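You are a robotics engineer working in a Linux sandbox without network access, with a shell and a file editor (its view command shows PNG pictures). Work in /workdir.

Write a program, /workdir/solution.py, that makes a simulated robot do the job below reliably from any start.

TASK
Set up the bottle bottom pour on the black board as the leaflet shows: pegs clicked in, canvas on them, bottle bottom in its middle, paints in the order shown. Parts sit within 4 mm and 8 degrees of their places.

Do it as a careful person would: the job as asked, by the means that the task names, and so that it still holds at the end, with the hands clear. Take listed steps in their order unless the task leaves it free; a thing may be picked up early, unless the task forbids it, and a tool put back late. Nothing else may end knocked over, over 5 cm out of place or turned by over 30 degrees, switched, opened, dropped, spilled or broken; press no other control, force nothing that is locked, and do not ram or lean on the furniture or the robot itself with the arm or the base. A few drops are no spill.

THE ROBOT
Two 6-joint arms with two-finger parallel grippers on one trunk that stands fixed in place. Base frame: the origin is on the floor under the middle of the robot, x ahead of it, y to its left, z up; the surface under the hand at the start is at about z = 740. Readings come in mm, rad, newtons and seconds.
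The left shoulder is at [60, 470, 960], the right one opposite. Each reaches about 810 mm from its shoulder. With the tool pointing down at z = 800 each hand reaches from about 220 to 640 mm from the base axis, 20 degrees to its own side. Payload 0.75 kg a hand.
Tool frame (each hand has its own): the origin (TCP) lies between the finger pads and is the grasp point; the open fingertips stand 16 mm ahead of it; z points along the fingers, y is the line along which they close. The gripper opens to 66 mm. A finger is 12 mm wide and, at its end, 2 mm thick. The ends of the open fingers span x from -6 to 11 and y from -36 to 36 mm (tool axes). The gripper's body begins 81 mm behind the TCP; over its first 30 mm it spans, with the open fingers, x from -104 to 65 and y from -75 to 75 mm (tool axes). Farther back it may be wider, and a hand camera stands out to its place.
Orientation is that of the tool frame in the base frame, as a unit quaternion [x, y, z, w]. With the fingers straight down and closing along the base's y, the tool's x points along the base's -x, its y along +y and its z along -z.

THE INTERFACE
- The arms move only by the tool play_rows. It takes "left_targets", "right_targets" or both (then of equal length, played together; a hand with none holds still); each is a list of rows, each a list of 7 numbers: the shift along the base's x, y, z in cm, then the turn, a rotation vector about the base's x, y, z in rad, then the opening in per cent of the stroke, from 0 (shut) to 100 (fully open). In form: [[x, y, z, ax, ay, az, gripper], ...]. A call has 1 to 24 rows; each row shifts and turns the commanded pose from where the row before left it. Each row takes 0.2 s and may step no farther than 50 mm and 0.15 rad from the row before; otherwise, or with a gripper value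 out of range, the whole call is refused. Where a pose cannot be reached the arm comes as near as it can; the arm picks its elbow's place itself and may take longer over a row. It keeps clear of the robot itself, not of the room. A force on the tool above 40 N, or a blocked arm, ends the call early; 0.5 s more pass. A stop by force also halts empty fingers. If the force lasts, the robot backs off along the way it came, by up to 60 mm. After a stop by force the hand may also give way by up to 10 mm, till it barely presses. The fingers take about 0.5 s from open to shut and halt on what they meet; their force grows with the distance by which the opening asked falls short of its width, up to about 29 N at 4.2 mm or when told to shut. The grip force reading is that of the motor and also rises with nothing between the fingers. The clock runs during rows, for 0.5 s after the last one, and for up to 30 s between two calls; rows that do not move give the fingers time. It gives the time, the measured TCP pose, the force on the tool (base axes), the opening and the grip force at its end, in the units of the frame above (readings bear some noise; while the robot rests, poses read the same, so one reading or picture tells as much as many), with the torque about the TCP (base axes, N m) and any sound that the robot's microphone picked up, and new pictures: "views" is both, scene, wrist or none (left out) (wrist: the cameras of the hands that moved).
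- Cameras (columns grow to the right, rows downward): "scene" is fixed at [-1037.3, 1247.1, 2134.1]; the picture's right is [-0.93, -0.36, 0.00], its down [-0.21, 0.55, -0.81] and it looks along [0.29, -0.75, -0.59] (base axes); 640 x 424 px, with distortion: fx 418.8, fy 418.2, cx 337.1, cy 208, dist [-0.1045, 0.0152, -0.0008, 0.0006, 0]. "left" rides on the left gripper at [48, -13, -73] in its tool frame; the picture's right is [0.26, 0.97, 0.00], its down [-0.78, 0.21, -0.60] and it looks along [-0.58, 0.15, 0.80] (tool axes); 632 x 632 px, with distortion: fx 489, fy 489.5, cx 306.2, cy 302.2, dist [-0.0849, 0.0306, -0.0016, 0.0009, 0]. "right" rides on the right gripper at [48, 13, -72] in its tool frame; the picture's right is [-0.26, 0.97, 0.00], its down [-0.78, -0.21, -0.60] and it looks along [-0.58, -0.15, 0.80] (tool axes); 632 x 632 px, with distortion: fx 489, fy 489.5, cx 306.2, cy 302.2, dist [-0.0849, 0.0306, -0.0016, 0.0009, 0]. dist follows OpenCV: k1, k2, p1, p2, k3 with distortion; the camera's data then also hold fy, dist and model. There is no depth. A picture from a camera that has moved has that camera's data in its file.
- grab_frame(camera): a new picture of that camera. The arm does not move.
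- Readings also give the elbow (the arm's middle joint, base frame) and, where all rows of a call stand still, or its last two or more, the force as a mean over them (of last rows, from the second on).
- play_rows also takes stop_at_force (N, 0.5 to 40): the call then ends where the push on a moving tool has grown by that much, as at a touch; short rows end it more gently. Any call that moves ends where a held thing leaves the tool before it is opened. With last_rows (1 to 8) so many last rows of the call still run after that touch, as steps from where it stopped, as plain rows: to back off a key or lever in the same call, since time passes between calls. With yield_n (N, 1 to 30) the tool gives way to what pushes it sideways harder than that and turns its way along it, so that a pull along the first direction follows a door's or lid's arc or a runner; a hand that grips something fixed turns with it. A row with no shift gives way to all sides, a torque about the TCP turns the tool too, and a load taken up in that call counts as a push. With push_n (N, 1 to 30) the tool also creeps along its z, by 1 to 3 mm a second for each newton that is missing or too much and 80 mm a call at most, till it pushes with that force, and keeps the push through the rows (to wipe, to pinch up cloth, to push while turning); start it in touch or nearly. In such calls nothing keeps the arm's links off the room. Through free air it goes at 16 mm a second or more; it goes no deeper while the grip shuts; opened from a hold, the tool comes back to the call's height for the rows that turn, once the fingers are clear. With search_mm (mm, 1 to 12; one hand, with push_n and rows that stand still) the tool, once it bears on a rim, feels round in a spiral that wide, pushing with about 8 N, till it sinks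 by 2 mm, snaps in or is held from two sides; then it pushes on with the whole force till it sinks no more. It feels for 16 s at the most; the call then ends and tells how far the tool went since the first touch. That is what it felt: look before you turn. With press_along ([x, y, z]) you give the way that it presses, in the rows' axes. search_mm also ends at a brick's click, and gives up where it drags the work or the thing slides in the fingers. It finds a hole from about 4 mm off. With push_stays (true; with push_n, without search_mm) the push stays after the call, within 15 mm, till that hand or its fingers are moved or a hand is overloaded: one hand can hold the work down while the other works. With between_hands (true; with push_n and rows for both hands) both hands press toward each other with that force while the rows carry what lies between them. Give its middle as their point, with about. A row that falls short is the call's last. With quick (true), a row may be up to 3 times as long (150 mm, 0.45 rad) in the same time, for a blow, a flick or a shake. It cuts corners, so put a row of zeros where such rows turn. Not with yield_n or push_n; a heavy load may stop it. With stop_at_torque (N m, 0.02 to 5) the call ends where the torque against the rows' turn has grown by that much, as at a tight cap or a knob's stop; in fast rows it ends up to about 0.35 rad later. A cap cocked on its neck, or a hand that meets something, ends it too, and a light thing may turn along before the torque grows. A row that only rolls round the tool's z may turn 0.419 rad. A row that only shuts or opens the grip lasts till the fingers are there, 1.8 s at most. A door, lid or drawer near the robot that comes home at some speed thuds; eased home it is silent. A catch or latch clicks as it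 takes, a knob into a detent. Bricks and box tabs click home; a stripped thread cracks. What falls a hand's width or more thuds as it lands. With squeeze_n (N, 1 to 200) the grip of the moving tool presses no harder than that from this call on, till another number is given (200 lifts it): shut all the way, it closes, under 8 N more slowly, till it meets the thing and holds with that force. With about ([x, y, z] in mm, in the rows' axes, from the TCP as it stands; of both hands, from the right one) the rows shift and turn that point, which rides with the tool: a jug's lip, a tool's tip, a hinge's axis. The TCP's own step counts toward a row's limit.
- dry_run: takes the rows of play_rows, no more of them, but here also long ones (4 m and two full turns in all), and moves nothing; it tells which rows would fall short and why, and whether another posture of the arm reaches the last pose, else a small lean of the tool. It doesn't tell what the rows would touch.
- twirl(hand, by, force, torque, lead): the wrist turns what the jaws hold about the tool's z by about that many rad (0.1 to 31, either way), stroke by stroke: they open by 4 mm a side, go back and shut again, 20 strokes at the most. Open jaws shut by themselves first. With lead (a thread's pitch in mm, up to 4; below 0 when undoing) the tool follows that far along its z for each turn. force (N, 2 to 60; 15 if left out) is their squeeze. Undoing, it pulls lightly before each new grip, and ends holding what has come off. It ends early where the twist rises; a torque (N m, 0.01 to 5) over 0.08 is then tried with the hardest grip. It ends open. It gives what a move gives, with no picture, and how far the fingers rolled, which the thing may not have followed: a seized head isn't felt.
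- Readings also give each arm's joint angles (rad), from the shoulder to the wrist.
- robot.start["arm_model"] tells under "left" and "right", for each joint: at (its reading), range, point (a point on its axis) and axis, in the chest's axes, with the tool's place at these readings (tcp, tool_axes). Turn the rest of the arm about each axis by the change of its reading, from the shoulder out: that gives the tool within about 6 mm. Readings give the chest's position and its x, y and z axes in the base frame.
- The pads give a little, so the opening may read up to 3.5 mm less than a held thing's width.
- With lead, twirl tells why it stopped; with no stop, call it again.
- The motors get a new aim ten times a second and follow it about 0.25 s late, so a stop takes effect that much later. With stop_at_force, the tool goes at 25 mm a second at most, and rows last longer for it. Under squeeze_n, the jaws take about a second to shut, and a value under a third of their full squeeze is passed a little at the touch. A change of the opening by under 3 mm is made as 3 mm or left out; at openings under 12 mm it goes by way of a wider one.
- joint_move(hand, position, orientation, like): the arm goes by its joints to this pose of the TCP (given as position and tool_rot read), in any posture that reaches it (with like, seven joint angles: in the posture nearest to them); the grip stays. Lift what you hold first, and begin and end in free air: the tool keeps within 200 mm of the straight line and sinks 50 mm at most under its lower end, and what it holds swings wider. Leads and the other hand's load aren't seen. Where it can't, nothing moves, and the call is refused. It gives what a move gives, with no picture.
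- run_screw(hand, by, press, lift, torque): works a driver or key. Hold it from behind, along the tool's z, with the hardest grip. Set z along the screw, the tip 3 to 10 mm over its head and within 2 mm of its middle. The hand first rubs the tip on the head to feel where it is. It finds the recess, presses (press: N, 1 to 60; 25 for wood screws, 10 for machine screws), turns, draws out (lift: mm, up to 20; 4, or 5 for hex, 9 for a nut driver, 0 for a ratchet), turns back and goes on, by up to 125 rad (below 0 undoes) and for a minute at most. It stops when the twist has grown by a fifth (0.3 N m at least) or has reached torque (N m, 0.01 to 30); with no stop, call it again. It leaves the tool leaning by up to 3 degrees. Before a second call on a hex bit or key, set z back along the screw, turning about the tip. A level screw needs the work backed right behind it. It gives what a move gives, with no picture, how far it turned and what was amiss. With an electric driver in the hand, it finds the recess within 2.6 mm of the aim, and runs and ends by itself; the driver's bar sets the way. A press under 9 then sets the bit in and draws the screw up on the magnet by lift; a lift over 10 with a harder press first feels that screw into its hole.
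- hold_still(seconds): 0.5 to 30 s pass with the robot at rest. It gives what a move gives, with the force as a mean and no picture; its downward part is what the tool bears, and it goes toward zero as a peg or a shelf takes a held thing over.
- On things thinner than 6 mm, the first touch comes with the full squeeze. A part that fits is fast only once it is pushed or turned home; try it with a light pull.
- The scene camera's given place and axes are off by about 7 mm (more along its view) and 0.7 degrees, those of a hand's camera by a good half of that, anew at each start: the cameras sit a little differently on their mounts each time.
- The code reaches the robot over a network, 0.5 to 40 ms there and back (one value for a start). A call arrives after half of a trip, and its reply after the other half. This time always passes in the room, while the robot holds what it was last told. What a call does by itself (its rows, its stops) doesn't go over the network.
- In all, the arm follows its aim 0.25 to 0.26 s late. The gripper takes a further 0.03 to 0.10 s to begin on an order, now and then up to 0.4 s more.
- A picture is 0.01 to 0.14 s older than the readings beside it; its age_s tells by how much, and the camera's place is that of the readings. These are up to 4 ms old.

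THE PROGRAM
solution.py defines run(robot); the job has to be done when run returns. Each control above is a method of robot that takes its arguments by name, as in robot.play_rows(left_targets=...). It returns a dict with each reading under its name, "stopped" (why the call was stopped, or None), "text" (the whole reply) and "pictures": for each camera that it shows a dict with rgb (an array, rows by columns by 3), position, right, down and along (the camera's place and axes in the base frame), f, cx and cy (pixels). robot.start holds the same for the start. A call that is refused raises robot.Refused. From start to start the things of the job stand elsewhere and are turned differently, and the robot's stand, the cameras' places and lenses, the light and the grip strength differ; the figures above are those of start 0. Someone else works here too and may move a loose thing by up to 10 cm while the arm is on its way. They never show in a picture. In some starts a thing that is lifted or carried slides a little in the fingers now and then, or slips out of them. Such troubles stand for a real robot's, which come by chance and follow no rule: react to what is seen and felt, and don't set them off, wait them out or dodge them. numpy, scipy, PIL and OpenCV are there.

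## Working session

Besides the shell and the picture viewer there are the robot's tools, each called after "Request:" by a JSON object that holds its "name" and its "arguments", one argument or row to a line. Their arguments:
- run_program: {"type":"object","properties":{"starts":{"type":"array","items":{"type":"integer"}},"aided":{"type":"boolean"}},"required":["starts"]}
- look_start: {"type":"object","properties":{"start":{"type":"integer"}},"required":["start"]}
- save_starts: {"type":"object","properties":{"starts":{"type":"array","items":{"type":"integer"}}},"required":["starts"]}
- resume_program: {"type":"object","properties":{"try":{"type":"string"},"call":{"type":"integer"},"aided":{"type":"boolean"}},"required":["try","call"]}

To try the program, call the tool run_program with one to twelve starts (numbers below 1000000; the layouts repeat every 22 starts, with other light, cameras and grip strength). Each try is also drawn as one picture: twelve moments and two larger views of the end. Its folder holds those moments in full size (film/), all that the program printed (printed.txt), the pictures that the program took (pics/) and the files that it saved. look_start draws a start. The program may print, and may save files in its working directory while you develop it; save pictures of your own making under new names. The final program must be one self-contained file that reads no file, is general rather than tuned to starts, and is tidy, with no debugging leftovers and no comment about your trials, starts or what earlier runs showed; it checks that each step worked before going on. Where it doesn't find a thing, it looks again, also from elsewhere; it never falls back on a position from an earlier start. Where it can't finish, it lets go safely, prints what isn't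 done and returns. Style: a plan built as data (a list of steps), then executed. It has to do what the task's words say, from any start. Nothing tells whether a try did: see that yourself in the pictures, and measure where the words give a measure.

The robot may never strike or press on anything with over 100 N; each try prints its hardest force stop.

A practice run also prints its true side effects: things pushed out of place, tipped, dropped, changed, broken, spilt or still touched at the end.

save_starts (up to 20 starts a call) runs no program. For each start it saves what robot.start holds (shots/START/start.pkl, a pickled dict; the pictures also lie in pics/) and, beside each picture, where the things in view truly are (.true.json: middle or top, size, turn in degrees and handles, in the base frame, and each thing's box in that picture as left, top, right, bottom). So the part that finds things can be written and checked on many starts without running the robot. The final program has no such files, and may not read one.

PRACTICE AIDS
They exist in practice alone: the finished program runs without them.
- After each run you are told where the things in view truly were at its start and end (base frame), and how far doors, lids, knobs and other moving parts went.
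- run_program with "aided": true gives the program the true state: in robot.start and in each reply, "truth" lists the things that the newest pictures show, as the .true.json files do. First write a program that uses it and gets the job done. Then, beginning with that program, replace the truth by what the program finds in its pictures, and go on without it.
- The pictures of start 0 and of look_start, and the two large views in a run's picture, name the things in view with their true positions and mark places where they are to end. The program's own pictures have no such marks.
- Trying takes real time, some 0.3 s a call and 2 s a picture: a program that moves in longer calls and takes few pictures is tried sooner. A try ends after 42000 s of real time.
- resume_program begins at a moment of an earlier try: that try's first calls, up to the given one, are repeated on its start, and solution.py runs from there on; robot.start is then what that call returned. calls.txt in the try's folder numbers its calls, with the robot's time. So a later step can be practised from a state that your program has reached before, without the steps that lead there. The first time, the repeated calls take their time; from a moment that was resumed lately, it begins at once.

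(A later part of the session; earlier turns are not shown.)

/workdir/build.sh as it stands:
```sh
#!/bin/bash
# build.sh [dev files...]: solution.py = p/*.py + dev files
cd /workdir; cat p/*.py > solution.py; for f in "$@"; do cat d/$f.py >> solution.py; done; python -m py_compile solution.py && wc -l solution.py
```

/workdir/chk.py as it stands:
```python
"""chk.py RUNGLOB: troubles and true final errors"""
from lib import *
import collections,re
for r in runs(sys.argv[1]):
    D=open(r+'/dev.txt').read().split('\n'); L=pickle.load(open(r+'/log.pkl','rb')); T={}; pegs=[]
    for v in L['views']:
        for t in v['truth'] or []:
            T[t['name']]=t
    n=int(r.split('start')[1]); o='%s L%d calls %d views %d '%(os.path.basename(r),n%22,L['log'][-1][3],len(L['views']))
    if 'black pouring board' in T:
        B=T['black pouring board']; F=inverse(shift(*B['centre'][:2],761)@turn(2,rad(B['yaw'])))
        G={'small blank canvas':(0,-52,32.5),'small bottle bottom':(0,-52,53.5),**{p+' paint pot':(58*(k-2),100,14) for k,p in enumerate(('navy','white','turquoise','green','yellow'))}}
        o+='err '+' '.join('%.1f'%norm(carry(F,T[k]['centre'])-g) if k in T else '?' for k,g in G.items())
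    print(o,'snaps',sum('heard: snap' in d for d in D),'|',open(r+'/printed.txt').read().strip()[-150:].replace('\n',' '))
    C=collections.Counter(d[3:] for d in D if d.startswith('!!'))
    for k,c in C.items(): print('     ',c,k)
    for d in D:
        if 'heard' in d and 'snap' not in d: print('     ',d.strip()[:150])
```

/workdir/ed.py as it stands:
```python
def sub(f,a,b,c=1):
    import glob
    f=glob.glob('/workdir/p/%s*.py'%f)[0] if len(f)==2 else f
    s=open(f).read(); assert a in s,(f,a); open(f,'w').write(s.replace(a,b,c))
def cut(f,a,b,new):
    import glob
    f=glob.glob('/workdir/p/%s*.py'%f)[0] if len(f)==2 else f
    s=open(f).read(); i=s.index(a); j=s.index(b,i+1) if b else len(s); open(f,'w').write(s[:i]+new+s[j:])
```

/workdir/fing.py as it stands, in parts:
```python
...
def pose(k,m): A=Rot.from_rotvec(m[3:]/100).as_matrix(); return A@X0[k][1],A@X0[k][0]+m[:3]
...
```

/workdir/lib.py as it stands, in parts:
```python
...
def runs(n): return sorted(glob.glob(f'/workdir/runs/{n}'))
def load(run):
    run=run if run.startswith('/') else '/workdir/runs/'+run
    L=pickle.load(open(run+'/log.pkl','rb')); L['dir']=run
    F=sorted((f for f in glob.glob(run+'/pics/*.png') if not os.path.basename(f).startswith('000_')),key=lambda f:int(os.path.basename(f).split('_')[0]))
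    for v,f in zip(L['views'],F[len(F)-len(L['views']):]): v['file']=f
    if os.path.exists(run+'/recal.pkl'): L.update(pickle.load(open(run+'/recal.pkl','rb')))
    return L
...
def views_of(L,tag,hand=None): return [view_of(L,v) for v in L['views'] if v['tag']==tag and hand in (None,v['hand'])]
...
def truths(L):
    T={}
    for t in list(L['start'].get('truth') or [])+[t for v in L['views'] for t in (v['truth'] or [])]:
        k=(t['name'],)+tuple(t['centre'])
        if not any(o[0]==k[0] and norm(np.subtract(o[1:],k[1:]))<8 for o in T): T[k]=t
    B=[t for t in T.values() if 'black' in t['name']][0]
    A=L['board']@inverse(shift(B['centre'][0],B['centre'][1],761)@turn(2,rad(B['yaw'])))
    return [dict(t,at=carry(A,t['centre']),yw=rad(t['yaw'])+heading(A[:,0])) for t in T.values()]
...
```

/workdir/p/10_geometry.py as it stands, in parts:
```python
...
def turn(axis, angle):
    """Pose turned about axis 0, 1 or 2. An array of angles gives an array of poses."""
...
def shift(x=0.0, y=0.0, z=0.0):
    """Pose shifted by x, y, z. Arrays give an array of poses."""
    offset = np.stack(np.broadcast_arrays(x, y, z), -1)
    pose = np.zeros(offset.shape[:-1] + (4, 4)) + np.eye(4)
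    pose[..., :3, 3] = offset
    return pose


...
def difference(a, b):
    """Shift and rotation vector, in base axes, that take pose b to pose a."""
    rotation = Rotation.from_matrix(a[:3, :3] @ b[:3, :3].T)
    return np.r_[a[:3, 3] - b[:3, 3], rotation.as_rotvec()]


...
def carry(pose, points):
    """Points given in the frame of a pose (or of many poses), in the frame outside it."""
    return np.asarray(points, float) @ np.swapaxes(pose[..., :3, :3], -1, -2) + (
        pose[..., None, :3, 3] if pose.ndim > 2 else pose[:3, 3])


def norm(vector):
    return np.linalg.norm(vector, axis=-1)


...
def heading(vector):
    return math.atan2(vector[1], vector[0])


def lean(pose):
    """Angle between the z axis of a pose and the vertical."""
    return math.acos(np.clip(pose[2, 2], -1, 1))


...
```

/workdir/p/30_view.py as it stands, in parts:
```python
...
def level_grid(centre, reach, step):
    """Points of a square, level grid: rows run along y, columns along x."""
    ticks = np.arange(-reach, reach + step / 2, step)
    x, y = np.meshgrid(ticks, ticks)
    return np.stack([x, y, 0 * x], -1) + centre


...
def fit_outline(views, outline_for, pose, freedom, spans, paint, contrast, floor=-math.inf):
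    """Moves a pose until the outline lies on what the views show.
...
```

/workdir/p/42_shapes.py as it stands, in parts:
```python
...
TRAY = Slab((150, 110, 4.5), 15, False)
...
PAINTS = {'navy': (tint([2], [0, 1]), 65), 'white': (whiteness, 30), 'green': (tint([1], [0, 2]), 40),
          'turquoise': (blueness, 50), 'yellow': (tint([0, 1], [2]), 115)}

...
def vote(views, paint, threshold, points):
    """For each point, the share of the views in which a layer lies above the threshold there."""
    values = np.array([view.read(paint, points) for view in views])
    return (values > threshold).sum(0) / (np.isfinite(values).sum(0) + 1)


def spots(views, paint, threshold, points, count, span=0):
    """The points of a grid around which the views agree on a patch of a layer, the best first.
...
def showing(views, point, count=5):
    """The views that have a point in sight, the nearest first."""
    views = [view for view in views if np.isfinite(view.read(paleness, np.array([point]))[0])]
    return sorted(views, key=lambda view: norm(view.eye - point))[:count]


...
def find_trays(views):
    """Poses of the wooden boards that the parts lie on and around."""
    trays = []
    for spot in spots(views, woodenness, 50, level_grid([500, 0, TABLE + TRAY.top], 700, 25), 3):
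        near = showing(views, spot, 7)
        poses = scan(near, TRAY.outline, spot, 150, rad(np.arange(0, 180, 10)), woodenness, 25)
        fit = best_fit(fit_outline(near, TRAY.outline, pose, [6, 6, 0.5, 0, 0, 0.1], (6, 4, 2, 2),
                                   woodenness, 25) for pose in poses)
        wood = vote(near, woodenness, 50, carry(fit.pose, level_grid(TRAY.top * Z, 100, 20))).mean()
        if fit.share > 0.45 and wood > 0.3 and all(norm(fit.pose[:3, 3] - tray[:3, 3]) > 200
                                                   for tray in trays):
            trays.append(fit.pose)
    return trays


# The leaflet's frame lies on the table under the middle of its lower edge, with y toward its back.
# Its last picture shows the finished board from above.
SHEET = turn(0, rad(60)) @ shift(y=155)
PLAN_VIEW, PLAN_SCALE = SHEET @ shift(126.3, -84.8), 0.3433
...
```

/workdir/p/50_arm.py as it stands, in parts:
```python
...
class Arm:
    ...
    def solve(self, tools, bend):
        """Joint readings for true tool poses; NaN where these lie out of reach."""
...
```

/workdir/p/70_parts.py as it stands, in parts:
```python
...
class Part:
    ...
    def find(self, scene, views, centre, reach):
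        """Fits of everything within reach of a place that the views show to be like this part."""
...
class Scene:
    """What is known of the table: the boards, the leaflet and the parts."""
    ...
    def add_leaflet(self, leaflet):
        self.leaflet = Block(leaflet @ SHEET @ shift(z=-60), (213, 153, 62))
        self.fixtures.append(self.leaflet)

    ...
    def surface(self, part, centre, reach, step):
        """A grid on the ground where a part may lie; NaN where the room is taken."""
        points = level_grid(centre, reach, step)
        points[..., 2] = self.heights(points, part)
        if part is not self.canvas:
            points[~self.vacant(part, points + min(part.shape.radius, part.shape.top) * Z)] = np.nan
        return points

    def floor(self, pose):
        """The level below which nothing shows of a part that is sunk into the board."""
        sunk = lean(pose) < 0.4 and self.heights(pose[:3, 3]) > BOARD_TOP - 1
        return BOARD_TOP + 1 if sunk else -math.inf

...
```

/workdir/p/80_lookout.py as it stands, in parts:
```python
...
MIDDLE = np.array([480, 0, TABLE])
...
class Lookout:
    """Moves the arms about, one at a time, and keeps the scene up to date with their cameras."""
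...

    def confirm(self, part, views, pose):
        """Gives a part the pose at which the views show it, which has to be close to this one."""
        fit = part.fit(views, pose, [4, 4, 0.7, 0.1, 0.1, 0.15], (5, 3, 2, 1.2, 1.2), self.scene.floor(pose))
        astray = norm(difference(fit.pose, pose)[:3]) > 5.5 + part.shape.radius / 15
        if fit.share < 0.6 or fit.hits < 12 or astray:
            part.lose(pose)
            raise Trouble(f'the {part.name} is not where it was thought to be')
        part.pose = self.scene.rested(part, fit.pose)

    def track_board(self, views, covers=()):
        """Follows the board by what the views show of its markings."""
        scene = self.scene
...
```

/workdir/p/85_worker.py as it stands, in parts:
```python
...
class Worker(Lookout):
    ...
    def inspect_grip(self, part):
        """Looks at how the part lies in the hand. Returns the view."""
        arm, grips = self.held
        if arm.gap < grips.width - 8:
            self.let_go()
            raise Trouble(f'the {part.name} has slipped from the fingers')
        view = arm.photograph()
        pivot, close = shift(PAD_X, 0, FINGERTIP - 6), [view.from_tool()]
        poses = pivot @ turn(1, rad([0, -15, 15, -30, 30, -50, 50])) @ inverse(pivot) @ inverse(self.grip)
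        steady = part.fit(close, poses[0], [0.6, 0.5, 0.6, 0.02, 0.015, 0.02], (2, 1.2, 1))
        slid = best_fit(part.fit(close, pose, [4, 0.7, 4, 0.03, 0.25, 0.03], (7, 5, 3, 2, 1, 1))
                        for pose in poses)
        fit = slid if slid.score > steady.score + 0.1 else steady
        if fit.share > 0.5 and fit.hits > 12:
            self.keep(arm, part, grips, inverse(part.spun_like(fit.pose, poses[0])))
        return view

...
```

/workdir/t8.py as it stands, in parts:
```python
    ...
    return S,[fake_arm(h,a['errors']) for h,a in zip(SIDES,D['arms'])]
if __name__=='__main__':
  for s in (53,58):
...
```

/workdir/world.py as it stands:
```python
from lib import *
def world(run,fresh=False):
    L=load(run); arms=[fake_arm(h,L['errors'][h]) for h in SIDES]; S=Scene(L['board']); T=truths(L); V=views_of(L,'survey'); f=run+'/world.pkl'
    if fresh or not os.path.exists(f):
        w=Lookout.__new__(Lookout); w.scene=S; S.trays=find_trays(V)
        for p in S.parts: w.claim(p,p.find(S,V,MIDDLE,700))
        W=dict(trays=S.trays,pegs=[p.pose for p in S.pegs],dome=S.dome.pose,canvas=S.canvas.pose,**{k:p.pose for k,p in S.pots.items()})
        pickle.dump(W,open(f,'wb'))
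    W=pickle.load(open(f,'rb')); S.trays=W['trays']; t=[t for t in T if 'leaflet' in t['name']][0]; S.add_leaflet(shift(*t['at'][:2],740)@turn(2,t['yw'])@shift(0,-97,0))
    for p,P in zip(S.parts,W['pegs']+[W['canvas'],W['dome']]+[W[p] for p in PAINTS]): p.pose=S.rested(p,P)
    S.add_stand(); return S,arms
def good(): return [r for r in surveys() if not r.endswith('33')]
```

```bash
cd /workdir && python - <<'EOF'
from ed import *
cut('80','    def confirm(self','        astray =','''    def confirm(self, part, views, pose):
        """Gives a part the pose at which the views show it, which has to be close to this one.

        A hand that comes for the canvas sees it edge-on, and so shifts it only if it has to.
        """
        for scale in (0.15, 1) if part is self.scene.canvas and len(views) == 1 else (1,):
            freedom = [4 * scale, 4 * scale, 0.7, 0.1 * scale, 0.1 * scale, 0.15 * scale ** 2]
            fit = part.fit(views, pose, freedom, (5, 3, 2, 1.2, 1.2), self.scene.floor(pose))
            if fit.share > 0.68:
                break
''')
sub('85','''        fit = slid if slid.score > steady.score + 0.1 else steady
''','''        swing = norm(difference(slid.pose, steady.pose)[3:])
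        fit = slid if slid.score > steady.score + 0.1 + swing / 10 else steady
''')
EOF
cat > t14.py <<'EOF'
from lib import *
def prep(run):
    L=load(run); V=views_of(L,'survey')[:16]
    n=max(k for k,v in enumerate(L['views']) if v['tag']=='survey'); T=truths(dict(L,views=L['views'][:n+1]))
    w=Lookout.__new__(Lookout); S=w.scene=Scene(L['board']); S.trays=find_trays(V)
    t=[t for t in T if 'leaflet' in t['name']][0]; S.add_leaflet(shift(*t['at'][:2],740)@turn(2,t['yw'])@shift(0,-97,0))
    return L,V,T,w,S
if __name__=='__main__':
  L,V,T,w,S=prep('035_start49'); print([(t[:3,3],np.degrees(heading(t[:,0]))) for t in S.trays],[(t['name'],t['at']) for t in T if 'board' in t['name']])
  for P in S.trays:
    near=showing(V,P[:3,3],7); f=fit_outline(near,TRAY.outline,P,[6,6,0.5,0,0,0.1],(2,2),woodenness,25); print(f.share,f.hits,vote(near, woodenness, 50, carry(P, level_grid(TRAY.top * Z, 100, 20))).mean())
  L,V,T,w,S=prep('032_start48'); p=S.pots['turquoise']; print([(t['at'],t['tilt']) for t in T if 'turq' in t['name']])
  for h in (50,21): print(spots(V,*p.paint,S.surface(p,MIDDLE,700,5)+h*Z,8,span=9).round().tolist())
  for f in p.find(S,V,MIDDLE,700): print(f.pose[:3,3],f.share,f.hits)
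  L,V,T,w,S=prep(runs('01[012]_start39')[0]); p=S.pegs[0]; print([(t['at'],t['tilt']) for t in T if 'peg' in t['name']])
  for f in p.find(S,V,MIDDLE,700): print(f.pose[:3,3],'%.0f %.2f %d %.2f'%(np.degrees(lean(f.pose)),f.share,f.hits,f.score))
EOF
python t14.py
```

```text
[(array([ 449.44, -351.24,  744.33]), np.float64(0.024304182963243992)), (array([442.05, 244.25, 744.55]), np.float64(0.16142114362937987)), (array([ 380.05, -770.75,  744.3 ]), np.float64(-0.009906570748566119))] [('black pouring board', array([457.02, -70.7 , 750.  ])), ('paint pot board', array([ 450.61, -353.74,  744.  ])), ('canvas board', array([439.26, 241.21, 759.  ]))]
0.8322147651006712 248 0.7179063360881544
0.676056338028169 192 0.46839826839826837
0.47368421052631576 18 0.2975206611570248
[(array([ 257.15, -395.62,  760.  ]), 85)]
[[270.0, -385.0, 790.0], [325.0, -285.0, 799.0]]
[[270.0, -395.0, 761.0], [325.0, -285.0, 770.0]]
[(array([433.21, 315.9 , 751.  ]), 102), (array([626.77, 108.59, 749.  ]), 90), (array([388.99, 128.41, 758.  ]), 90), (array([299.25, 319.49, 749.  ]), 90)]
[390.19 128.41 759.04] 90 0.94 176 0.87
[399.87 128.03 758.4 ] 85 0.60 120 0.56
[397.29 128.07 758.44] 154 0.48 91 0.45
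[399.68 128.15 758.31] 84 0.59 119 0.55
[390.2  128.36 758.96] 90 0.91 175 0.84
[393.88 126.14 751.78] 34 0.57 103 0.53
[394.8  126.07 751.13] 29 0.57 108 0.53
[299.35 318.28 750.31] 90 0.99 231 0.93
[299.35 318.28 750.3 ] 89 0.99 232 0.93
[309.4  320.97 750.3 ] 89 0.45 106 0.43
[309.32 321.18 750.24] 89 0.58 137 0.55
[309.39 320.79 750.19] 89 0.57 133 0.54
[299.36 318.29 750.27] 90 0.97 226 0.91
[432.64 316.26 752.2 ] 102 0.96 204 0.89
[433.45 325.02 749.36] 70 0.62 126 0.58
[432.38 318.73 754.41] 166 0.50 97 0.46
[433.42 325.02 749.07] 69 0.68 139 0.63
[432.68 316.29 752.14] 102 0.85 180 0.79
[434.48 318.76 746.38] 16 0.49 92 0.45
[434.27 318.85 747.07] 16 0.49 97 0.46
[626.87 109.76 750.68] 85 1.00 45 0.75
[619.14 115.89 757.14] 12 0.84 36 0.62
[622.78 113.15 750.41] 113 0.78 32 0.57
[619.85 115.57 751.27] 92 0.76 35 0.57
[619.55 115.09 766.78] 157 1.00 43 0.74
[627.8 109.1 748.5] 86 1.00 44 0.75
```

```bash
cd /workdir && python - <<'EOF'
from ed import *
cut('42','''        if fit.share > 0.45 and wood''','''

# The leaflet's''','''        apart = all(norm(fit.pose[:3, 3] - tray[:3, 3]) > 200 for tray in trays)
        if fit.share > 0.45 and fit.hits > 50 and wood > 0.3 and apart:
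            trays.append(fit.pose)
    return trays[:2]
''')
EOF
cat t3.py | head -30; (time timeout 560 python t3.py) 2>&1 | tail -30
```

```text
from world import *
def one(run):
    S,arms=world(run); o=run[-2:]+' '; t0=time.time()
    goals=[S.board@shift(*h)@shift(z=6.5) for h in HOLES]+[S.board@shift(*SQUARE_MIDDLE)@shift(z=32.5),S.board@shift(*SQUARE_MIDDLE)@shift(z=53.5)]+[S.board@shift(*s)@shift(z=13) for s in SOCKETS]
    order=S.pegs+[S.canvas,S.dome]+[S.pots[p] for p in('navy','white','turquoise','green','yellow')]
    for p,g in zip(order,goals):
        o+='|'+p.name[0]
        for k in range(4):
            try: a,b=plan_move(S,arms,p,g)
            except Trouble as e: o+=' '+str(e)[:16]; break
            o+=' %s%d:%.0f,%.0f'%(a.arm.hand[0].upper(),p.grips.index(a.grips),a.cost,b.cost); p.pose=b.pose
            if norm(b.pose[:3,3]-g[:3,3])<1: break
        p.pose=g
    return o+' %.0fs'%(time.time()-t0)
for o in pmap(one,good()): print(o)
t0 |p L1:1,1 R0:1,1|p L0:1,0|p L0:0,2|p L1:1,1 L0:0,0|c L0:2,3|b R0:0,1|n R2:0,3|w R1:0,0|t R0:0,0|g R0:0,0|y R0:0,0 36s
23 |p L0:1,1 L0:0,1|p L0:1,0|p L0:1,1|p L0:0,0|c L0:3,3|b R0:0,2|n R0:0,0 L1:0,0|w R0:0,0 L1:1,2|t R1:1,0 L1:1,4|g R1:1,2|y R1:0,1 41s
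24 |p L1:3,1 L0:0,1|p L1:1,1 L0:1,1|p L0:2,1 L0:0,1|p L0:1,1|c L0:2,3|b R0:0,1|n R1:0,1|w R1:0,0|t R0:0,0|g R0:0,0|y R2:0,0 R2:0,1 46s
25 |p L1:5,1 L0:0,1|p L0:2,1|p L0:1,1|p L3:3,2 L0:1,0|c L0:2,3|b R0:0,1|n R2:0,0 L2:0,0|w R0:0,1|t R0:0,0|g R0:0,0|y R0:0,0 43s
26 |p L0:0,0 R0:2,1|p L0:3,1|p L0:3,1|p L0:2,1 L0:0,0|c L0:2,3|b R0:0,2|n R2:0,1 L2:0,1|w R1:0,1|t R2:0,0 R2:0,1|g R2:0,0 R2:2,1|y R0:0,0 42s
27 |p L0:1,1|p L0:2,0|p L0:1,0 R0:1,0|p L1:1,1 R0:1,0|c L0:2,3|b R0:0,1|n R0:0,0|w R0:0,0|t R0:0,0|g R1:0,1|y R1:0,3 39s
28 |p L0:2,0 L0:1,1|p L0:0,0 L0:0,0|p L1:1,1 L0:1,0|p L0:0,0|c L0:2,3|b R0:0,2|n R2:1,0 L0:0,0|w R0:0,0 L0:0,0|t R0:0,0 L1:0,1|g R1:1,1|y R2:0,1 56s
29 |p L0:0,0 L0:2,1|p L1:3,1 L0:0,0|p L0:2,1|p L0:1,1|c L0:2,3|b R0:0,2|n R2:0,0 L0:0,0|w R0:0,0 L0:0,0|t R2:1,3|g R0:0,0|y R2:1,0 R2:0,0 47s
30 |p L0:2,0 L0:0,0|p L0:2,1|p L1:1,1 L0:0,0|p L0:0,0 L0:0,0|c L0:2,3|b R0:0,2|n R2:1,1 L0:0,0|w R0:0,0 L0:0,0|t R0:0,0 L1:0,1|g R1:1,1|y R1:0,0 63s
31 |p L1:3,1 L0:0,0|p L0:1,0|p L0:0,1 L0:0,0|p L0:1,0|c L0:2,3|b R0:0,2|n R2:0,1 L2:0,1|w R2:0,1 L0:0,0|t R1:0,0|g R0:0,0|y R0:0,0 54s
32 |p L3:2,2 L0:0,0|p L0:2,0|p L0:0,0|p L1:2,1 L0:0,0|c L0:2,3|b R0:0,2|n R0:0,0 L0:0,0|w R1:0,1|t R2:0,1|g R0:0,0|y R0:0,0 46s
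34 |p L0:2,1|p L0:0,0|p L0:1,0|p L1:1,1 L0:0,0|c L0:2,3|b R0:0,2|n R0:0,0 L0:0,0|w R1:0,1|t R1:0,0|g R0:0,0|y R2:1,0 R2:0,0 40s
35 |p L0:0,0 L0:1,1|p L0:2,1|p L0:2,0 R0:1,0|p L0:2,0|c L0:2,3|b R0:0,1|n R1:0,1|w R1:0,0|t R2:0,0|g R0:0,0|y R0:0,0 42s
36 |p L0:2,0|p L0:0,0 L0:0,0|p L0:1,0 R0:2,1|p L0:1,0|c L0:2,3|b R0:0,2|n R0:0,0 L0:0,0|w R2:0,0 L0:0,0|t R1:0,1|g R0:0,0|y R2:0,1 51s
37 |p L1:1,1 R0:0,0|p L0:1,0|p L0:0,1|p L0:1,1 L0:1,1|c L0:2,3|b R0:0,2|n R0:0,0 L1:0,1|w R1:0,2|t R1:0,0|g R0:0,0|y R0:0,0 50s
38 |p L0:0,0|p L0:1,1 L0:0,2|p L3:2,3 R0:0,0|p L0:3,1 R0:0,0|c L0:2,3|b R0:0,2|n R0:0,0|w R0:0,0|t R0:0,0|g R0:0,0|y R2:1,1 53s
39 |p L0:0,0 R0:0,0|p L0:0,0|p L1:1,1 L0:0,1|p L0:4,1|c L0:2,3|b R0:0,1|n R1:0,1|w R0:0,0|t R0:0,0|g R0:0,0|y R2:0,0 47s
41 |p L0:0,0 L0:0,3|p R0:2,1|p L0:1,1|p L0:1,0|c L0:2,3|b R0:0,2|n R1:0,0|w R2:0,0 R2:1,1|t R2:0,0|g R0:0,0|y R0:0,0 42s
42 |p L0:5,1|p L2:6,2 L0:1,0|p L2:3,2|p L0:1,0|c L0:3,3|b R0:0,2|n R1:1,2 L0:0,0|w R1:1,2 L1:0,2|t R2:0,0 L1:3,3|g R1:1,4|y R2:1,1 45s
43 |p L0:0,1|p L0:1,0|p L0:3,1|p L0:3,1|c L0:2,3|b R0:0,1|n R2:0,0 L2:0,1|w R0:0,1|t R2:0,0|g R0:0,0|y R0:0,0 36s

real	7m43.346s
user	14m57.843s
sys	0m17.590s
```

```bash
cd /workdir && ./build.sh log trace full
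```

```text
2218 solution.py
```

Request:
{"name": "run_program", "arguments": {
  "starts": [61,62,63,64,65,66,67,68,69,70,75,80],
  "aided": true
}}

```text
start 61: the program ran to its end; ended at 1068 s after 888 calls; force stops 0; side effects: none; picture: runs/036_start61/film.png
truly, at the start (base frame, mm): black pouring board middle [462.0, -91.0, 750.0], turned -93.0 degrees; small blank canvas middle [498.0, 200.0, 787.0], turned -90.0 degrees; small bottle bottom middle [380.0, -311.0, 762.0], turned -75.0 degrees; navy paint pot middle [596.0, -518.0, 775.0], turned 145.0 degrees; white paint pot middle [454.0, -363.0, 775.0], turned -89.0 degrees; turquoise paint pot middle [321.0, -489.0, 775.0], turned 127.0 degrees; green paint pot middle [528.0, -382.0, 775.0], turned -133.0 degrees; yellow paint pot middle [468.0, -565.0, 761.0], turned -179.0 degrees; red peg middle [299.0, 320.0, 749.0], turned -75.0 degrees; red peg middle [629.0, 113.0, 749.0], turned 51.0 degrees; red peg middle [391.0, 130.0, 758.0], turned 91.0 degrees; paint pot board middle [455.0, -413.0, 744.0], turned -89.0 degrees; canvas board middle [448.0, 200.0, 759.0], turned -90.0 degrees
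truly, at the end (base frame, mm): black pouring board middle [462.0, -91.0, 750.0], turned -93.0 degrees; small blank canvas middle [409.0, -88.0, 794.0], turned -94.0 degrees; small bottle bottom middle [410.0, -89.0, 815.0], turned 123.0 degrees; navy paint pot middle [570.0, 18.0, 775.0], turned 117.0 degrees; white paint pot middle [566.0, -39.0, 775.0], turned 151.0 degrees; turquoise paint pot middle [562.0, -96.0, 775.0], turned 32.0 degrees; green paint pot middle [558.0, -154.0, 775.0], turned -106.0 degrees; yellow paint pot middle [555.0, -213.0, 775.0], turned -36.0 degrees; red peg middle [344.0, -146.0, 768.0], turned 166.0 degrees; red peg middle [352.0, -22.0, 768.0], turned 130.0 degrees; paint pot board middle [455.0, -413.0, 744.0], turned -89.0 degrees; canvas board middle [448.0, 200.0, 759.0], turned -90.0 degrees
The pour is set up.

start 62: the program ran to its end; ended at 1160 s after 955 calls; force stops 0; side effects: none; picture: runs/036_start62/film.png
truly, at the start (base frame, mm): black pouring board middle [528.0, -10.0, 750.0], turned -89.0 degrees; small blank canvas middle [601.0, 299.0, 787.0], turned -94.0 degrees; small bottle bottom middle [463.0, -289.0, 762.0], turned -91.0 degrees; navy paint pot middle [631.0, -376.0, 775.0], turned 53.0 degrees; white paint pot middle [566.0, -264.0, 775.0], turned -36.0 degrees; turquoise paint pot middle [414.0, -387.0, 775.0], turned -81.0 degrees; green paint pot middle [687.0, -252.0, 775.0], turned -148.0 degrees; yellow paint pot middle [561.0, -347.0, 775.0], turned -93.0 degrees; red peg middle [637.0, 195.0, 759.0], turned -158.0 degrees; red peg middle [468.0, 328.0, 759.0], turned -41.0 degrees; red peg middle [473.0, 252.0, 759.0], turned 167.0 degrees; red peg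 middle [500.0, 430.0, 751.0], turned 34.0 degrees; paint pot board middle [564.0, -297.0, 744.0], turned -93.0 degrees; canvas board middle [551.0, 303.0, 759.0], turned -94.0 degrees
truly, at the end (base frame, mm): black pouring board middle [528.0, -10.0, 750.0], turned -89.0 degrees; small blank canvas middle [475.0, -12.0, 794.0], turned -91.0 degrees; small bottle bottom middle [475.0, -13.0, 815.0], turned 127.0 degrees; navy paint pot middle [626.0, 108.0, 775.0], turned -131.0 degrees; white paint pot middle [627.0, 51.0, 775.0], turned -20.0 degrees; turquoise paint pot middle [629.0, -8.0, 775.0], turned 8.0 degrees; green paint pot middle [628.0, -66.0, 775.0], turned -149.0 degrees; yellow paint pot middle [630.0, -124.0, 775.0], turned -172.0 degrees; red peg middle [413.0, 50.0, 768.0], turned 176.0 degrees; canvas board middle [551.0, 303.0, 759.0], turned -94.0 degrees; paint pot board middle [564.0, -297.0, 744.0], turned -93.0 degrees
The pour is set up.

start 63: the program ran to its end; ended at 1033 s after 850 calls; force stops 0; side effects: none; picture: runs/036_start63/film.png
truly, at the start (base frame, mm): black pouring board middle [448.0, -100.0, 750.0], turned -90.0 degrees; small blank canvas middle [499.0, 192.0, 787.0], turned -95.0 degrees; small bottle bottom middle [283.0, -462.0, 758.0], turned 59.0 degrees; navy paint pot middle [572.0, -423.0, 775.0], turned -52.0 degrees; white paint pot middle [639.0, -297.0, 760.0], turned 95.0 degrees; turquoise paint pot middle [437.0, -563.0, 760.0], turned 3.0 degrees; green paint pot middle [348.0, -317.0, 775.0], turned 47.0 degrees; yellow paint pot middle [460.0, -303.0, 775.0], turned -56.0 degrees; red peg middle [494.0, 415.0, 750.0], turned -101.0 degrees; red peg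 middle [384.0, 127.0, 758.0], turned -12.0 degrees; red peg middle [372.0, 251.0, 758.0], turned 56.0 degrees; red peg middle [292.0, 64.0, 750.0], turned -39.0 degrees; paint pot board middle [448.0, -400.0, 744.0], turned -90.0 degrees; canvas board middle [449.0, 197.0, 759.0], turned -95.0 degrees
truly, at the end (base frame, mm): black pouring board middle [448.0, -100.0, 750.0], turned -90.0 degrees; small blank canvas middle [397.0, -101.0, 794.0], turned -89.0 degrees; small bottle bottom middle [397.0, -101.0, 815.0], turned 126.0 degrees; navy paint pot middle [549.0, 16.0, 775.0], turned 87.0 degrees; turquoise paint pot middle [548.0, -100.0, 775.0], turned -169.0 degrees; green paint pot middle [548.0, -158.0, 775.0], turned -131.0 degrees; yellow paint pot middle [549.0, -217.0, 775.0], turned -56.0 degrees; red peg middle [458.0, -38.0, 768.0], turned -155.0 degrees; paint pot board middle [448.0, -400.0, 744.0], turned -90.0 degrees; canvas board middle [450.0, 197.0, 759.0], turned -95.0 degrees
The pour is set up.

start 64: the program ran to its end; ended at 509 s after 431 calls; force stops 0; side effects: none; picture: runs/036_start64/film.png
truly, at the start (base frame, mm): black pouring board middle [548.0, 50.0, 750.0], turned -90.0 degrees; small blank canvas middle [598.0, 350.0, 787.0], turned -90.0 degrees; small bottle bottom middle [487.0, -156.0, 762.0], turned 29.0 degrees; navy paint pot middle [694.0, -267.0, 775.0], turned -148.0 degrees; white paint pot middle [556.0, -277.0, 775.0], turned 17.0 degrees; turquoise paint pot middle [487.0, -414.0, 760.0], turned 23.0 degrees; green paint pot middle [471.0, -237.0, 775.0], turned 8.0 degrees; yellow paint pot middle [366.0, -354.0, 760.0], turned -92.0 degrees; red peg middle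 [461.0, 473.0, 750.0], turned 63.0 degrees; red peg middle [448.0, 225.0, 749.0], turned -132.0 degrees; red peg middle [719.0, 248.0, 749.0], turned -142.0 degrees; red peg middle [407.0, 359.0, 758.0], turned 20.0 degrees; paint pot board middle [560.0, -247.0, 744.0], turned -88.0 degrees
truly, at the end (base frame, mm): black pouring board middle [548.0, 50.0, 750.0], turned -90.0 degrees; small blank canvas middle [599.0, 350.0, 787.0], turned -90.0 degrees; small bottle bottom middle [487.0, -156.0, 762.0], turned 29.0 degrees; navy paint pot middle [694.0, -267.0, 775.0], turned -148.0 degrees; white paint pot middle [556.0, -277.0, 775.0], turned 17.0 degrees; turquoise paint pot middle [487.0, -414.0, 760.0], turned 23.0 degrees; green paint pot middle [471.0, -237.0, 775.0], turned 8.0 degrees; yellow paint pot middle [366.0, -354.0, 760.0], turned -92.0 degrees; red peg middle [558.0, 112.0, 768.0], turned -115.0 degrees; red peg middle [747.0, 302.0, 750.0], turned -147.0 degrees; red peg middle [558.0, -12.0, 768.0], turned -155.0 degrees; canvas board middle [549.0, 350.0, 759.0], turned -90.0 degrees; paint pot board middle [560.0, -247.0, 744.0], turned -88.0 degrees
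Giving up: the peg 4 cannot be set in place.
Not in place: peg 4, canvas, bottle bottom, navy paint, white paint, turquoise paint, green paint, yellow paint.

start 65: the program ran to its end; ended at 995 s after 809 calls; force stops 0; side effects: none; picture: runs/036_start65/film.png
truly, at the start (base frame, mm): black pouring board middle [442.0, -54.0, 750.0], turned -92.0 degrees; small blank canvas middle [494.0, 263.0, 787.0], turned -98.0 degrees; small bottle bottom middle [521.0, -448.0, 762.0], turned 88.0 degrees; navy paint pot middle [634.0, -359.0, 760.0], turned 93.0 degrees; white paint pot middle [461.0, -271.0, 775.0], turned 72.0 degrees; turquoise paint pot middle [423.0, -504.0, 760.0], turned -179.0 degrees; green paint pot middle [561.0, -284.0, 775.0], turned -15.0 degrees; yellow paint pot middle [365.0, -322.0, 775.0], turned 113.0 degrees; red peg middle [370.0, 183.0, 759.0], turned 86.0 degrees; red peg middle [399.0, 332.0, 758.0], turned 41.0 degrees; red peg middle [305.0, 326.0, 758.0], turned 1.0 degrees; red peg middle [397.0, 277.0, 758.0], turned 12.0 degrees; paint pot board middle [433.0, -344.0, 744.0], turned -90.0 degrees; canvas board middle [444.0, 270.0, 759.0], turned -98.0 degrees
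truly, at the end (base frame, mm): black pouring board middle [441.0, -54.0, 750.0], turned -92.0 degrees; small blank canvas middle [389.0, -52.0, 794.0], turned -93.0 degrees; small bottle bottom middle [390.0, -51.0, 815.0], turned -93.0 degrees; navy paint pot middle [546.0, 59.0, 775.0], turned 101.0 degrees; white paint pot middle [544.0, 1.0, 775.0], turned -129.0 degrees; turquoise paint pot middle [542.0, -57.0, 775.0], turned 1.0 degrees; green paint pot middle [539.0, -116.0, 775.0], turned 6.0 degrees; yellow paint pot middle [535.0, -174.0, 775.0], turned -125.0 degrees; red peg middle [454.0, 8.0, 768.0], turned -152.0 degrees; paint pot board middle [433.0, -344.0, 744.0], turned -90.0 degrees; canvas board middle [444.0, 270.0, 759.0], turned -98.0 degrees
The pour is set up.

start 66: the program ran to its end; ended at 1120 s after 912 calls; force stops 0; side effects: none; picture: runs/036_start66/film.png
truly, at the start (base frame, mm): black pouring board middle [436.0, -47.0, 750.0], turned -91.0 degrees; small blank canvas middle [495.0, 250.0, 787.0], turned -91.0 degrees; small bottle bottom middle [338.0, -253.0, 762.0], turned -73.0 degrees; navy paint pot middle [395.0, -517.0, 760.0], turned 4.0 degrees; white paint pot middle [486.0, -294.0, 775.0], turned -133.0 degrees; turquoise paint pot middle [583.0, -441.0, 775.0], turned 34.0 degrees; green paint pot middle [348.0, -350.0, 775.0], turned -91.0 degrees; yellow paint pot middle [499.0, -393.0, 775.0], turned 24.0 degrees; red peg middle [307.0, 348.0, 758.0], turned -31.0 degrees; red peg middle [256.0, 207.0, 749.0], turned 95.0 degrees; red peg middle [384.0, 318.0, 758.0], turned -78.0 degrees; red peg middle [522.0, 125.0, 749.0], turned -108.0 degrees; paint pot board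 middle [448.0, -350.0, 744.0], turned -90.0 degrees; canvas board middle [445.0, 252.0, 759.0], turned -91.0 degrees
truly, at the end (base frame, mm): black pouring board middle [436.0, -47.0, 750.0], turned -91.0 degrees; small blank canvas middle [384.0, -47.0, 794.0], turned -88.0 degrees; small bottle bottom middle [384.0, -46.0, 815.0], turned -90.0 degrees; navy paint pot middle [537.0, 66.0, 775.0], turned 137.0 degrees; white paint pot middle [537.0, 9.0, 775.0], turned 122.0 degrees; turquoise paint pot middle [535.0, -50.0, 775.0], turned -21.0 degrees; yellow paint pot middle [534.0, -164.0, 775.0], turned 56.0 degrees; red peg middle [321.0, -108.0, 768.0], turned -112.0 degrees; paint pot board middle [448.0, -350.0, 744.0], turned -90.0 degrees; canvas board middle [445.0, 252.0, 759.0], turned -91.0 degrees
The pour is set up.

start 67: the program ran to its end; ended at 1124 s after 941 calls; force stops 0; side effects: none; picture: runs/036_start67/film.png
truly, at the start (base frame, mm): black pouring board middle [540.0, 10.0, 750.0], turned -88.0 degrees; small blank canvas middle [610.0, 299.0, 787.0], turned -92.0 degrees; small bottle bottom middle [414.0, -302.0, 759.0], turned 0.0 degrees; navy paint pot middle [585.0, -251.0, 775.0], turned -137.0 degrees; white paint pot middle [489.0, -281.0, 775.0], turned 163.0 degrees; turquoise paint pot middle [713.0, -391.0, 775.0], turned -143.0 degrees; green paint pot middle [698.0, -331.0, 775.0], turned 4.0 degrees; yellow paint pot middle [489.0, -362.0, 775.0], turned -89.0 degrees; red peg middle [493.0, 279.0, 758.0], turned 105.0 degrees; red peg middle [386.0, 304.0, 749.0], turned 173.0 degrees; red peg middle [494.0, 217.0, 758.0], turned -27.0 degrees; canvas board middle [560.0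, 301.0, 759.0], turned -92.0 degrees
truly, at the end (base frame, mm): black pouring board middle [539.0, 11.0, 750.0], turned -88.0 degrees; small blank canvas middle [486.0, 8.0, 794.0], turned -89.0 degrees; small bottle bottom middle [486.0, 8.0, 815.0], turned -160.0 degrees; navy paint pot middle [635.0, 131.0, 775.0], turned -70.0 degrees; white paint pot middle [637.0, 73.0, 775.0], turned -74.0 degrees; turquoise paint pot middle [638.0, 14.0, 775.0], turned -6.0 degrees; green paint pot middle [642.0, -42.0, 775.0], turned 4.0 degrees; yellow paint pot middle [645.0, -101.0, 775.0], turned 178.0 degrees; paint pot board middle [573.0, -345.0, 744.0], turned -92.0 degrees; canvas board middle [560.0, 301.0, 759.0], turned -92.0 degrees
The pour is set up.

start 68: the program ran to its end; ended at 1214 s after 987 calls; force stops 0; side effects: none; picture: runs/036_start68/film.png
truly, at the start (base frame, mm): black pouring board middle [462.0, -64.0, 750.0], turned -88.0 degrees; small blank canvas middle [485.0, 267.0, 787.0], turned -85.0 degrees; small bottle bottom middle [303.0, -292.0, 762.0], turned -152.0 degrees; navy paint pot middle [339.0, -426.0, 775.0], turned 176.0 degrees; white paint pot middle [448.0, -300.0, 775.0], turned -90.0 degrees; turquoise paint pot middle [382.0, -260.0, 775.0], turned 4.0 degrees; green paint pot middle [521.0, -270.0, 775.0], turned -18.0 degrees; yellow paint pot middle [654.0, -455.0, 760.0], turned -68.0 degrees; red peg middle [527.0, 138.0, 749.0], turned -95.0 degrees; red peg middle [442.0, 367.0, 759.0], turned -58.0 degrees; red peg middle [354.0, 260.0, 759.0], turned 5.0 degrees; red peg middle [296.0, 250.0, 758.0], turned 21.0 degrees; paint pot board middle [448.0, -350.0, 744.0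], turned -90.0 degrees; canvas board middle [435.0, 262.0, 759.0], turned -85.0 degrees
truly, at the end (base frame, mm): black pouring board middle [462.0, -64.0, 750.0], turned -88.0 degrees; small blank canvas middle [410.0, -66.0, 794.0], turned -89.0 degrees; small bottle bottom middle [409.0, -66.0, 815.0], turned -17.0 degrees; white paint pot middle [560.0, -3.0, 775.0], turned 152.0 degrees; turquoise paint pot middle [561.0, -60.0, 775.0], turned -135.0 degrees; green paint pot middle [565.0, -119.0, 775.0], turned -149.0 degrees; yellow paint pot middle [566.0, -176.0, 775.0], turned 71.0 degrees; red peg middle [346.0, -5.0, 768.0], turned 56.0 degrees; red peg middle [350.0, -129.0, 768.0], turned 76.0 degrees; paint pot board middle [448.0, -350.0, 744.0], turned -90.0 degrees; canvas board middle [436.0, 262.0, 759.0], turned -85.0 degrees
The pour is set up.

start 69: the program ran to its end; ended at 1122 s after 928 calls; force stops 0; side effects: none; picture: runs/036_start69/film.png
truly, at the start (base frame, mm): black pouring board middle [453.0, -63.0, 750.0], turned -88.0 degrees; small blank canvas middle [517.0, 247.0, 787.0], turned -89.0 degrees; small bottle bottom middle [347.0, -362.0, 762.0], turned 101.0 degrees; navy paint pot middle [631.0, -346.0, 761.0], turned -62.0 degrees; white paint pot middle [521.0, -423.0, 775.0], turned -165.0 degrees; turquoise paint pot middle [313.0, -462.0, 775.0], turned -22.0 degrees; green paint pot middle [532.0, -306.0, 775.0], turned -75.0 degrees; yellow paint pot middle [399.0, -444.0, 775.0], turned 33.0 degrees; red peg middle [334.0, 379.0, 749.0], turned 61.0 degrees; red peg middle [401.0, 280.0, 758.0], turned 153.0 degrees; red peg middle [331.0, 101.0, 749.0], turned 56.0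 degrees; red peg middle [379.0, 185.0, 758.0], turned 14.0 degrees; paint pot board middle [435.0, -380.0, 744.0], turned -85.0 degrees; canvas board middle [467.0, 246.0, 759.0], turned -89.0 degrees
truly, at the end (base frame, mm): black pouring board middle [453.0, -63.0, 750.0], turned -88.0 degrees; small blank canvas middle [401.0, -65.0, 794.0], turned -88.0 degrees; small bottle bottom middle [400.0, -63.0, 815.0], turned -17.0 degrees; navy paint pot middle [551.0, 55.0, 775.0], turned -109.0 degrees; white paint pot middle [551.0, -3.0, 775.0], turned 25.0 degrees; turquoise paint pot middle [552.0, -60.0, 775.0], turned -100.0 degrees; green paint pot middle [555.0, -118.0, 775.0], turned 116.0 degrees; yellow paint pot middle [558.0, -175.0, 775.0], turned -123.0 degrees; paint pot board middle [435.0, -380.0, 744.0], turned -85.0 degrees; canvas board middle [467.0, 246.0, 759.0], turned -89.0 degrees
The pour is set up.

start 70: the program ran to its end; ended at 1545 s after 1277 calls; force stops 1, the hardest at 44 N; side effects: none; picture: runs/036_start70/film.png
truly, at the start (base frame, mm): black pouring board middle [454.0, -14.0, 750.0], turned -93.0 degrees; small blank canvas middle [487.0, 336.0, 787.0], turned -94.0 degrees; small bottle bottom middle [329.0, -284.0, 762.0], turned 135.0 degrees; navy paint pot middle [652.0, -422.0, 761.0], turned 111.0 degrees; white paint pot middle [478.0, -306.0, 775.0], turned 60.0 degrees; turquoise paint pot middle [261.0, -397.0, 760.0], turned -96.0 degrees; green paint pot middle [653.0, -325.0, 760.0], turned -115.0 degrees; yellow paint pot middle [457.0, -399.0, 775.0], turned -89.0 degrees; red peg middle [424.0, 237.0, 758.0], turned 50.0 degrees; red peg middle [363.0,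 239.0, 758.0], turned 116.0 degrees; red peg middle [291.0, 255.0, 758.0], turned 89.0 degrees; red peg middle [375.0, 291.0, 758.0], turned 13.0 degrees; paint pot board middle [456.0, -349.0, 744.0], turned -89.0 degrees; canvas board middle [437.0, 339.0, 759.0], turned -94.0 degrees
truly, at the end (base frame, mm): black pouring board middle [454.0, -14.0, 750.0], turned -93.0 degrees; small blank canvas middle [404.0, -12.0, 794.0], turned -93.0 degrees; navy paint pot middle [559.0, 97.0, 775.0], turned 120.0 degrees; white paint pot middle [558.0, 40.0, 775.0], turned -30.0 degrees; yellow paint pot middle [548.0, -136.0, 775.0], turned 156.0 degrees; red peg middle [467.0, 48.0, 768.0], turned 71.0 degrees; canvas board middle [438.0, 339.0, 759.0], turned -94.0 degrees; paint pot board middle [457.0, -348.0, 744.0], turned -89.0 degrees
The pour is set up.

start 75: the program ran to its end; ended at 1213 s after 955 calls; force stops 0; side effects: none; picture: runs/036_start75/film.png
truly, at the start (base frame, mm): black pouring board middle [450.0, -2.0, 750.0], turned -89.0 degrees; small blank canvas middle [554.0, 348.0, 787.0], turned -88.0 degrees; small bottle bottom middle [281.0, -208.0, 758.0], turned -61.0 degrees; navy paint pot middle [652.0, -353.0, 760.0], turned -96.0 degrees; white paint pot middle [459.0, -465.0, 760.0], turned -2.0 degrees; turquoise paint pot middle [327.0, -328.0, 775.0], turned 77.0 degrees; green paint pot middle [367.0, -215.0, 775.0], turned 35.0 degrees; yellow paint pot middle [503.0, -327.0, 775.0], turned 113.0 degrees; red peg middle [577.0, 192.0, 749.0], turned 58.0 degrees; red peg middle [338.0, 262.0, 757.0], turned -142.0 degrees; red peg middle [365.0, 376.0, 758.0], turned -22.0 degrees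; red peg middle [338.0, 459.0, 749.0], turned 81.0 degrees; paint pot board middle [448.0, -300.0, 744.0], turned -90.0 degrees
truly, at the end (base frame, mm): black pouring board middle [450.0, -2.0, 750.0], turned -89.0 degrees; small blank canvas middle [397.0, -4.0, 794.0], turned -90.0 degrees; small bottle bottom middle [399.0, -2.0, 815.0], turned -161.0 degrees; navy paint pot middle [547.0, 115.0, 775.0], turned -152.0 degrees; white paint pot middle [549.0, 59.0, 775.0], turned -8.0 degrees; turquoise paint pot middle [550.0, 0.0, 775.0], turned -129.0 degrees; green paint pot middle [551.0, -59.0, 775.0], turned -160.0 degrees; yellow paint pot middle [552.0, -115.0, 775.0], turned -54.0 degrees; paint pot board middle [448.0, -300.0, 744.0], turned -90.0 degrees; canvas board middle [504.0, 345.0, 759.0], turned -88.0 degrees
The pour is set up.

start 80: the program ran to its end; ended at 1222 s after 978 calls; force stops 1, the hardest at 42 N; side effects: none; picture: runs/036_start80/film.png
truly, at the start (base frame, mm): black pouring board middle [460.0, 33.0, 750.0], turned -91.0 degrees; small blank canvas middle [488.0, 357.0, 787.0], turned -91.0 degrees; small bottle bottom middle [429.0, -290.0, 762.0], turned 105.0 degrees; navy paint pot middle [582.0, -281.0, 775.0], turned 23.0 degrees; white paint pot middle [448.0, -414.0, 760.0], turned -25.0 degrees; turquoise paint pot middle [490.0, -177.0, 775.0], turned -49.0 degrees; green paint pot middle [340.0, -211.0, 775.0], turned 124.0 degrees; yellow paint pot middle [580.0, -397.0, 761.0], turned 24.0 degrees; red peg middle [546.0, 236.0, 751.0], turned -122.0 degrees; red peg middle [378.0, 274.0, 759.0], turned 29.0 degrees; red peg middle [608.0, 286.0, 749.0], turned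 -77.0 degrees; paint pot board middle [448.0, -250.0, 744.0], turned -90.0 degrees; canvas board middle [438.0, 358.0, 759.0], turned -91.0 degrees; pouring leaflet middle [750.0, 179.0, 873.0], turned -94.0 degrees
truly, at the end (base frame, mm): black pouring board middle [460.0, 33.0, 750.0], turned -91.0 degrees; small blank canvas middle [408.0, 34.0, 794.0], turned -91.0 degrees; small bottle bottom middle [408.0, 35.0, 815.0], turned -91.0 degrees; navy paint pot middle [560.0, 148.0, 775.0], turned -49.0 degrees; white paint pot middle [561.0, 89.0, 775.0], turned 67.0 degrees; turquoise paint pot middle [561.0, 33.0, 775.0], turned 74.0 degrees; green paint pot middle [559.0, -27.0, 775.0], turned -23.0 degrees; yellow paint pot middle [558.0, -85.0, 775.0], turned 166.0 degrees; canvas board middle [438.0, 358.0, 759.0], turned -91.0 degrees; paint pot board middle [448.0, -250.0, 744.0], turned -90.0 degrees
The pour is set up.
```

```bash
cd /workdir && python chk.py '036_*' 2>&1 | cut -c1-200; awk '/checkpoint peg 3/,0' runs/036_start64/dev.txt | cut -c1-150 | head -50; grep '^peg' runs/036_start64/dev.txt
```

```text
036_start61 L17 calls 888 views 167 err 1.2 0.9 2.6 1.3 0.3 0.8 1.2 snaps 4 | The pour is set up.
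      1 the peg 3 is not where it was thought to be
036_start62 L18 calls 955 views 183 err 1.6 2.4 0.3 1.3 1.0 1.0 0.2 snaps 4 | The pour is set up.
      1 the left arm has no straight way
      1 the right arm did not arrive
      1 the turquoise paint has slipped from the fingers
036_start63 L19 calls 850 views 163 err 1.5 1.5 1.0 2.8 0.0 0.0 1.4 snaps 4 | The pour is set up.
      1 the peg 2 has slid in the fingers
      1 the peg 3 is not where it was thought to be
036_start64 L20 calls 431 views 82 err 317.3 212.8 435.4 395.8 491.4 289.4 403.4 snaps 3 | up: the peg 4 cannot be set in place. Not in place: peg 4, canvas, bottle bottom, navy paint, white paint, tu
      1 the peg 4 is not where it was thought to be
      1 no hand can take the peg 4
      3 no hand can push the canvas
036_start65 L21 calls 809 views 149 err 0.5 1.6 1.2 1.2 1.2 0.6 2.0 snaps 4 | The pour is set up.
036_start66 L0 calls 912 views 167 err 1.0 0.5 1.6 0.2 1.6 1.3 0.7 snaps 4 | The pour is set up.
      1 the peg 2 is not where it was thought to be
      1 something is in the way of the right hand
      1 the navy paint has slid in the fingers
036_start67 L1 calls 941 views 175 err 1.6 1.6 0.6 0.6 1.1 1.8 2.1 snaps 4 | The pour is set up.
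      1 the white paint is not where it was thought to be
036_start68 L2 calls 987 views 180 err 0.5 1.2 1.0 0.5 1.1 1.2 0.4 snaps 4 | The pour is set up.
      2 something is in the way of the left hand
036_start69 L3 calls 928 views 174 err 0.5 2.1 2.5 1.5 1.1 0.5 1.1 snaps 4 | The pour is set up.
      1 the peg 1 is not where it was thought to be
      1 the peg 3 is not where it was thought to be
      1 the peg 4 is not where it was thought to be
036_start70 L4 calls 1277 views 236 err 2.1 0.9 1.0 1.7 0.8 1.2 0.9 snaps 4 | The pour is set up.
      1 the peg 4 is not where it was thought to be
      7 something is in the way of the right hand
036_start75 L9 calls 955 views 177 err 1.6 1.4 1.2 1.3 0.3 0.8 1.2 snaps 4 | The pour is set up.
      2 the left arm has no straight way
036_start80 L14 calls 978 views 185 err 0.5 1.2 2.1 0.2 2.0 0.3 0.3 snaps 4 | The pour is set up.
      1 the peg 2 is not where it was thought to be
== checkpoint peg 3 call 410
 plan peg 4 left g19 tilt 31 cost 5.7 -> left g19 tilt 60 cost 3.5 GOAL
  v79 confirm FAIL [0.0 0.0 0.0 | 0.0 0.0 0.0] 0/33
!! the peg 4 is not where it was thought to be
  v81 located [745.5 305.2 749.7] lean 88
!! no hand can take the peg 4
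!! no hand can push the canvas
!! no hand can push the canvas
!! no hand can push the canvas
END 61.952780948
peg 1 (array([404.9, 361.2, 758.8]), np.float64(91.0))
peg 2 (array([446.6, 227.1, 749.6]), np.float64(89.0))
peg 3 (array([458.3, 475.5, 749.6]), np.float64(89.0))
peg 4 (array([716.6, 251. , 750.1]), np.float64(84.0))
```

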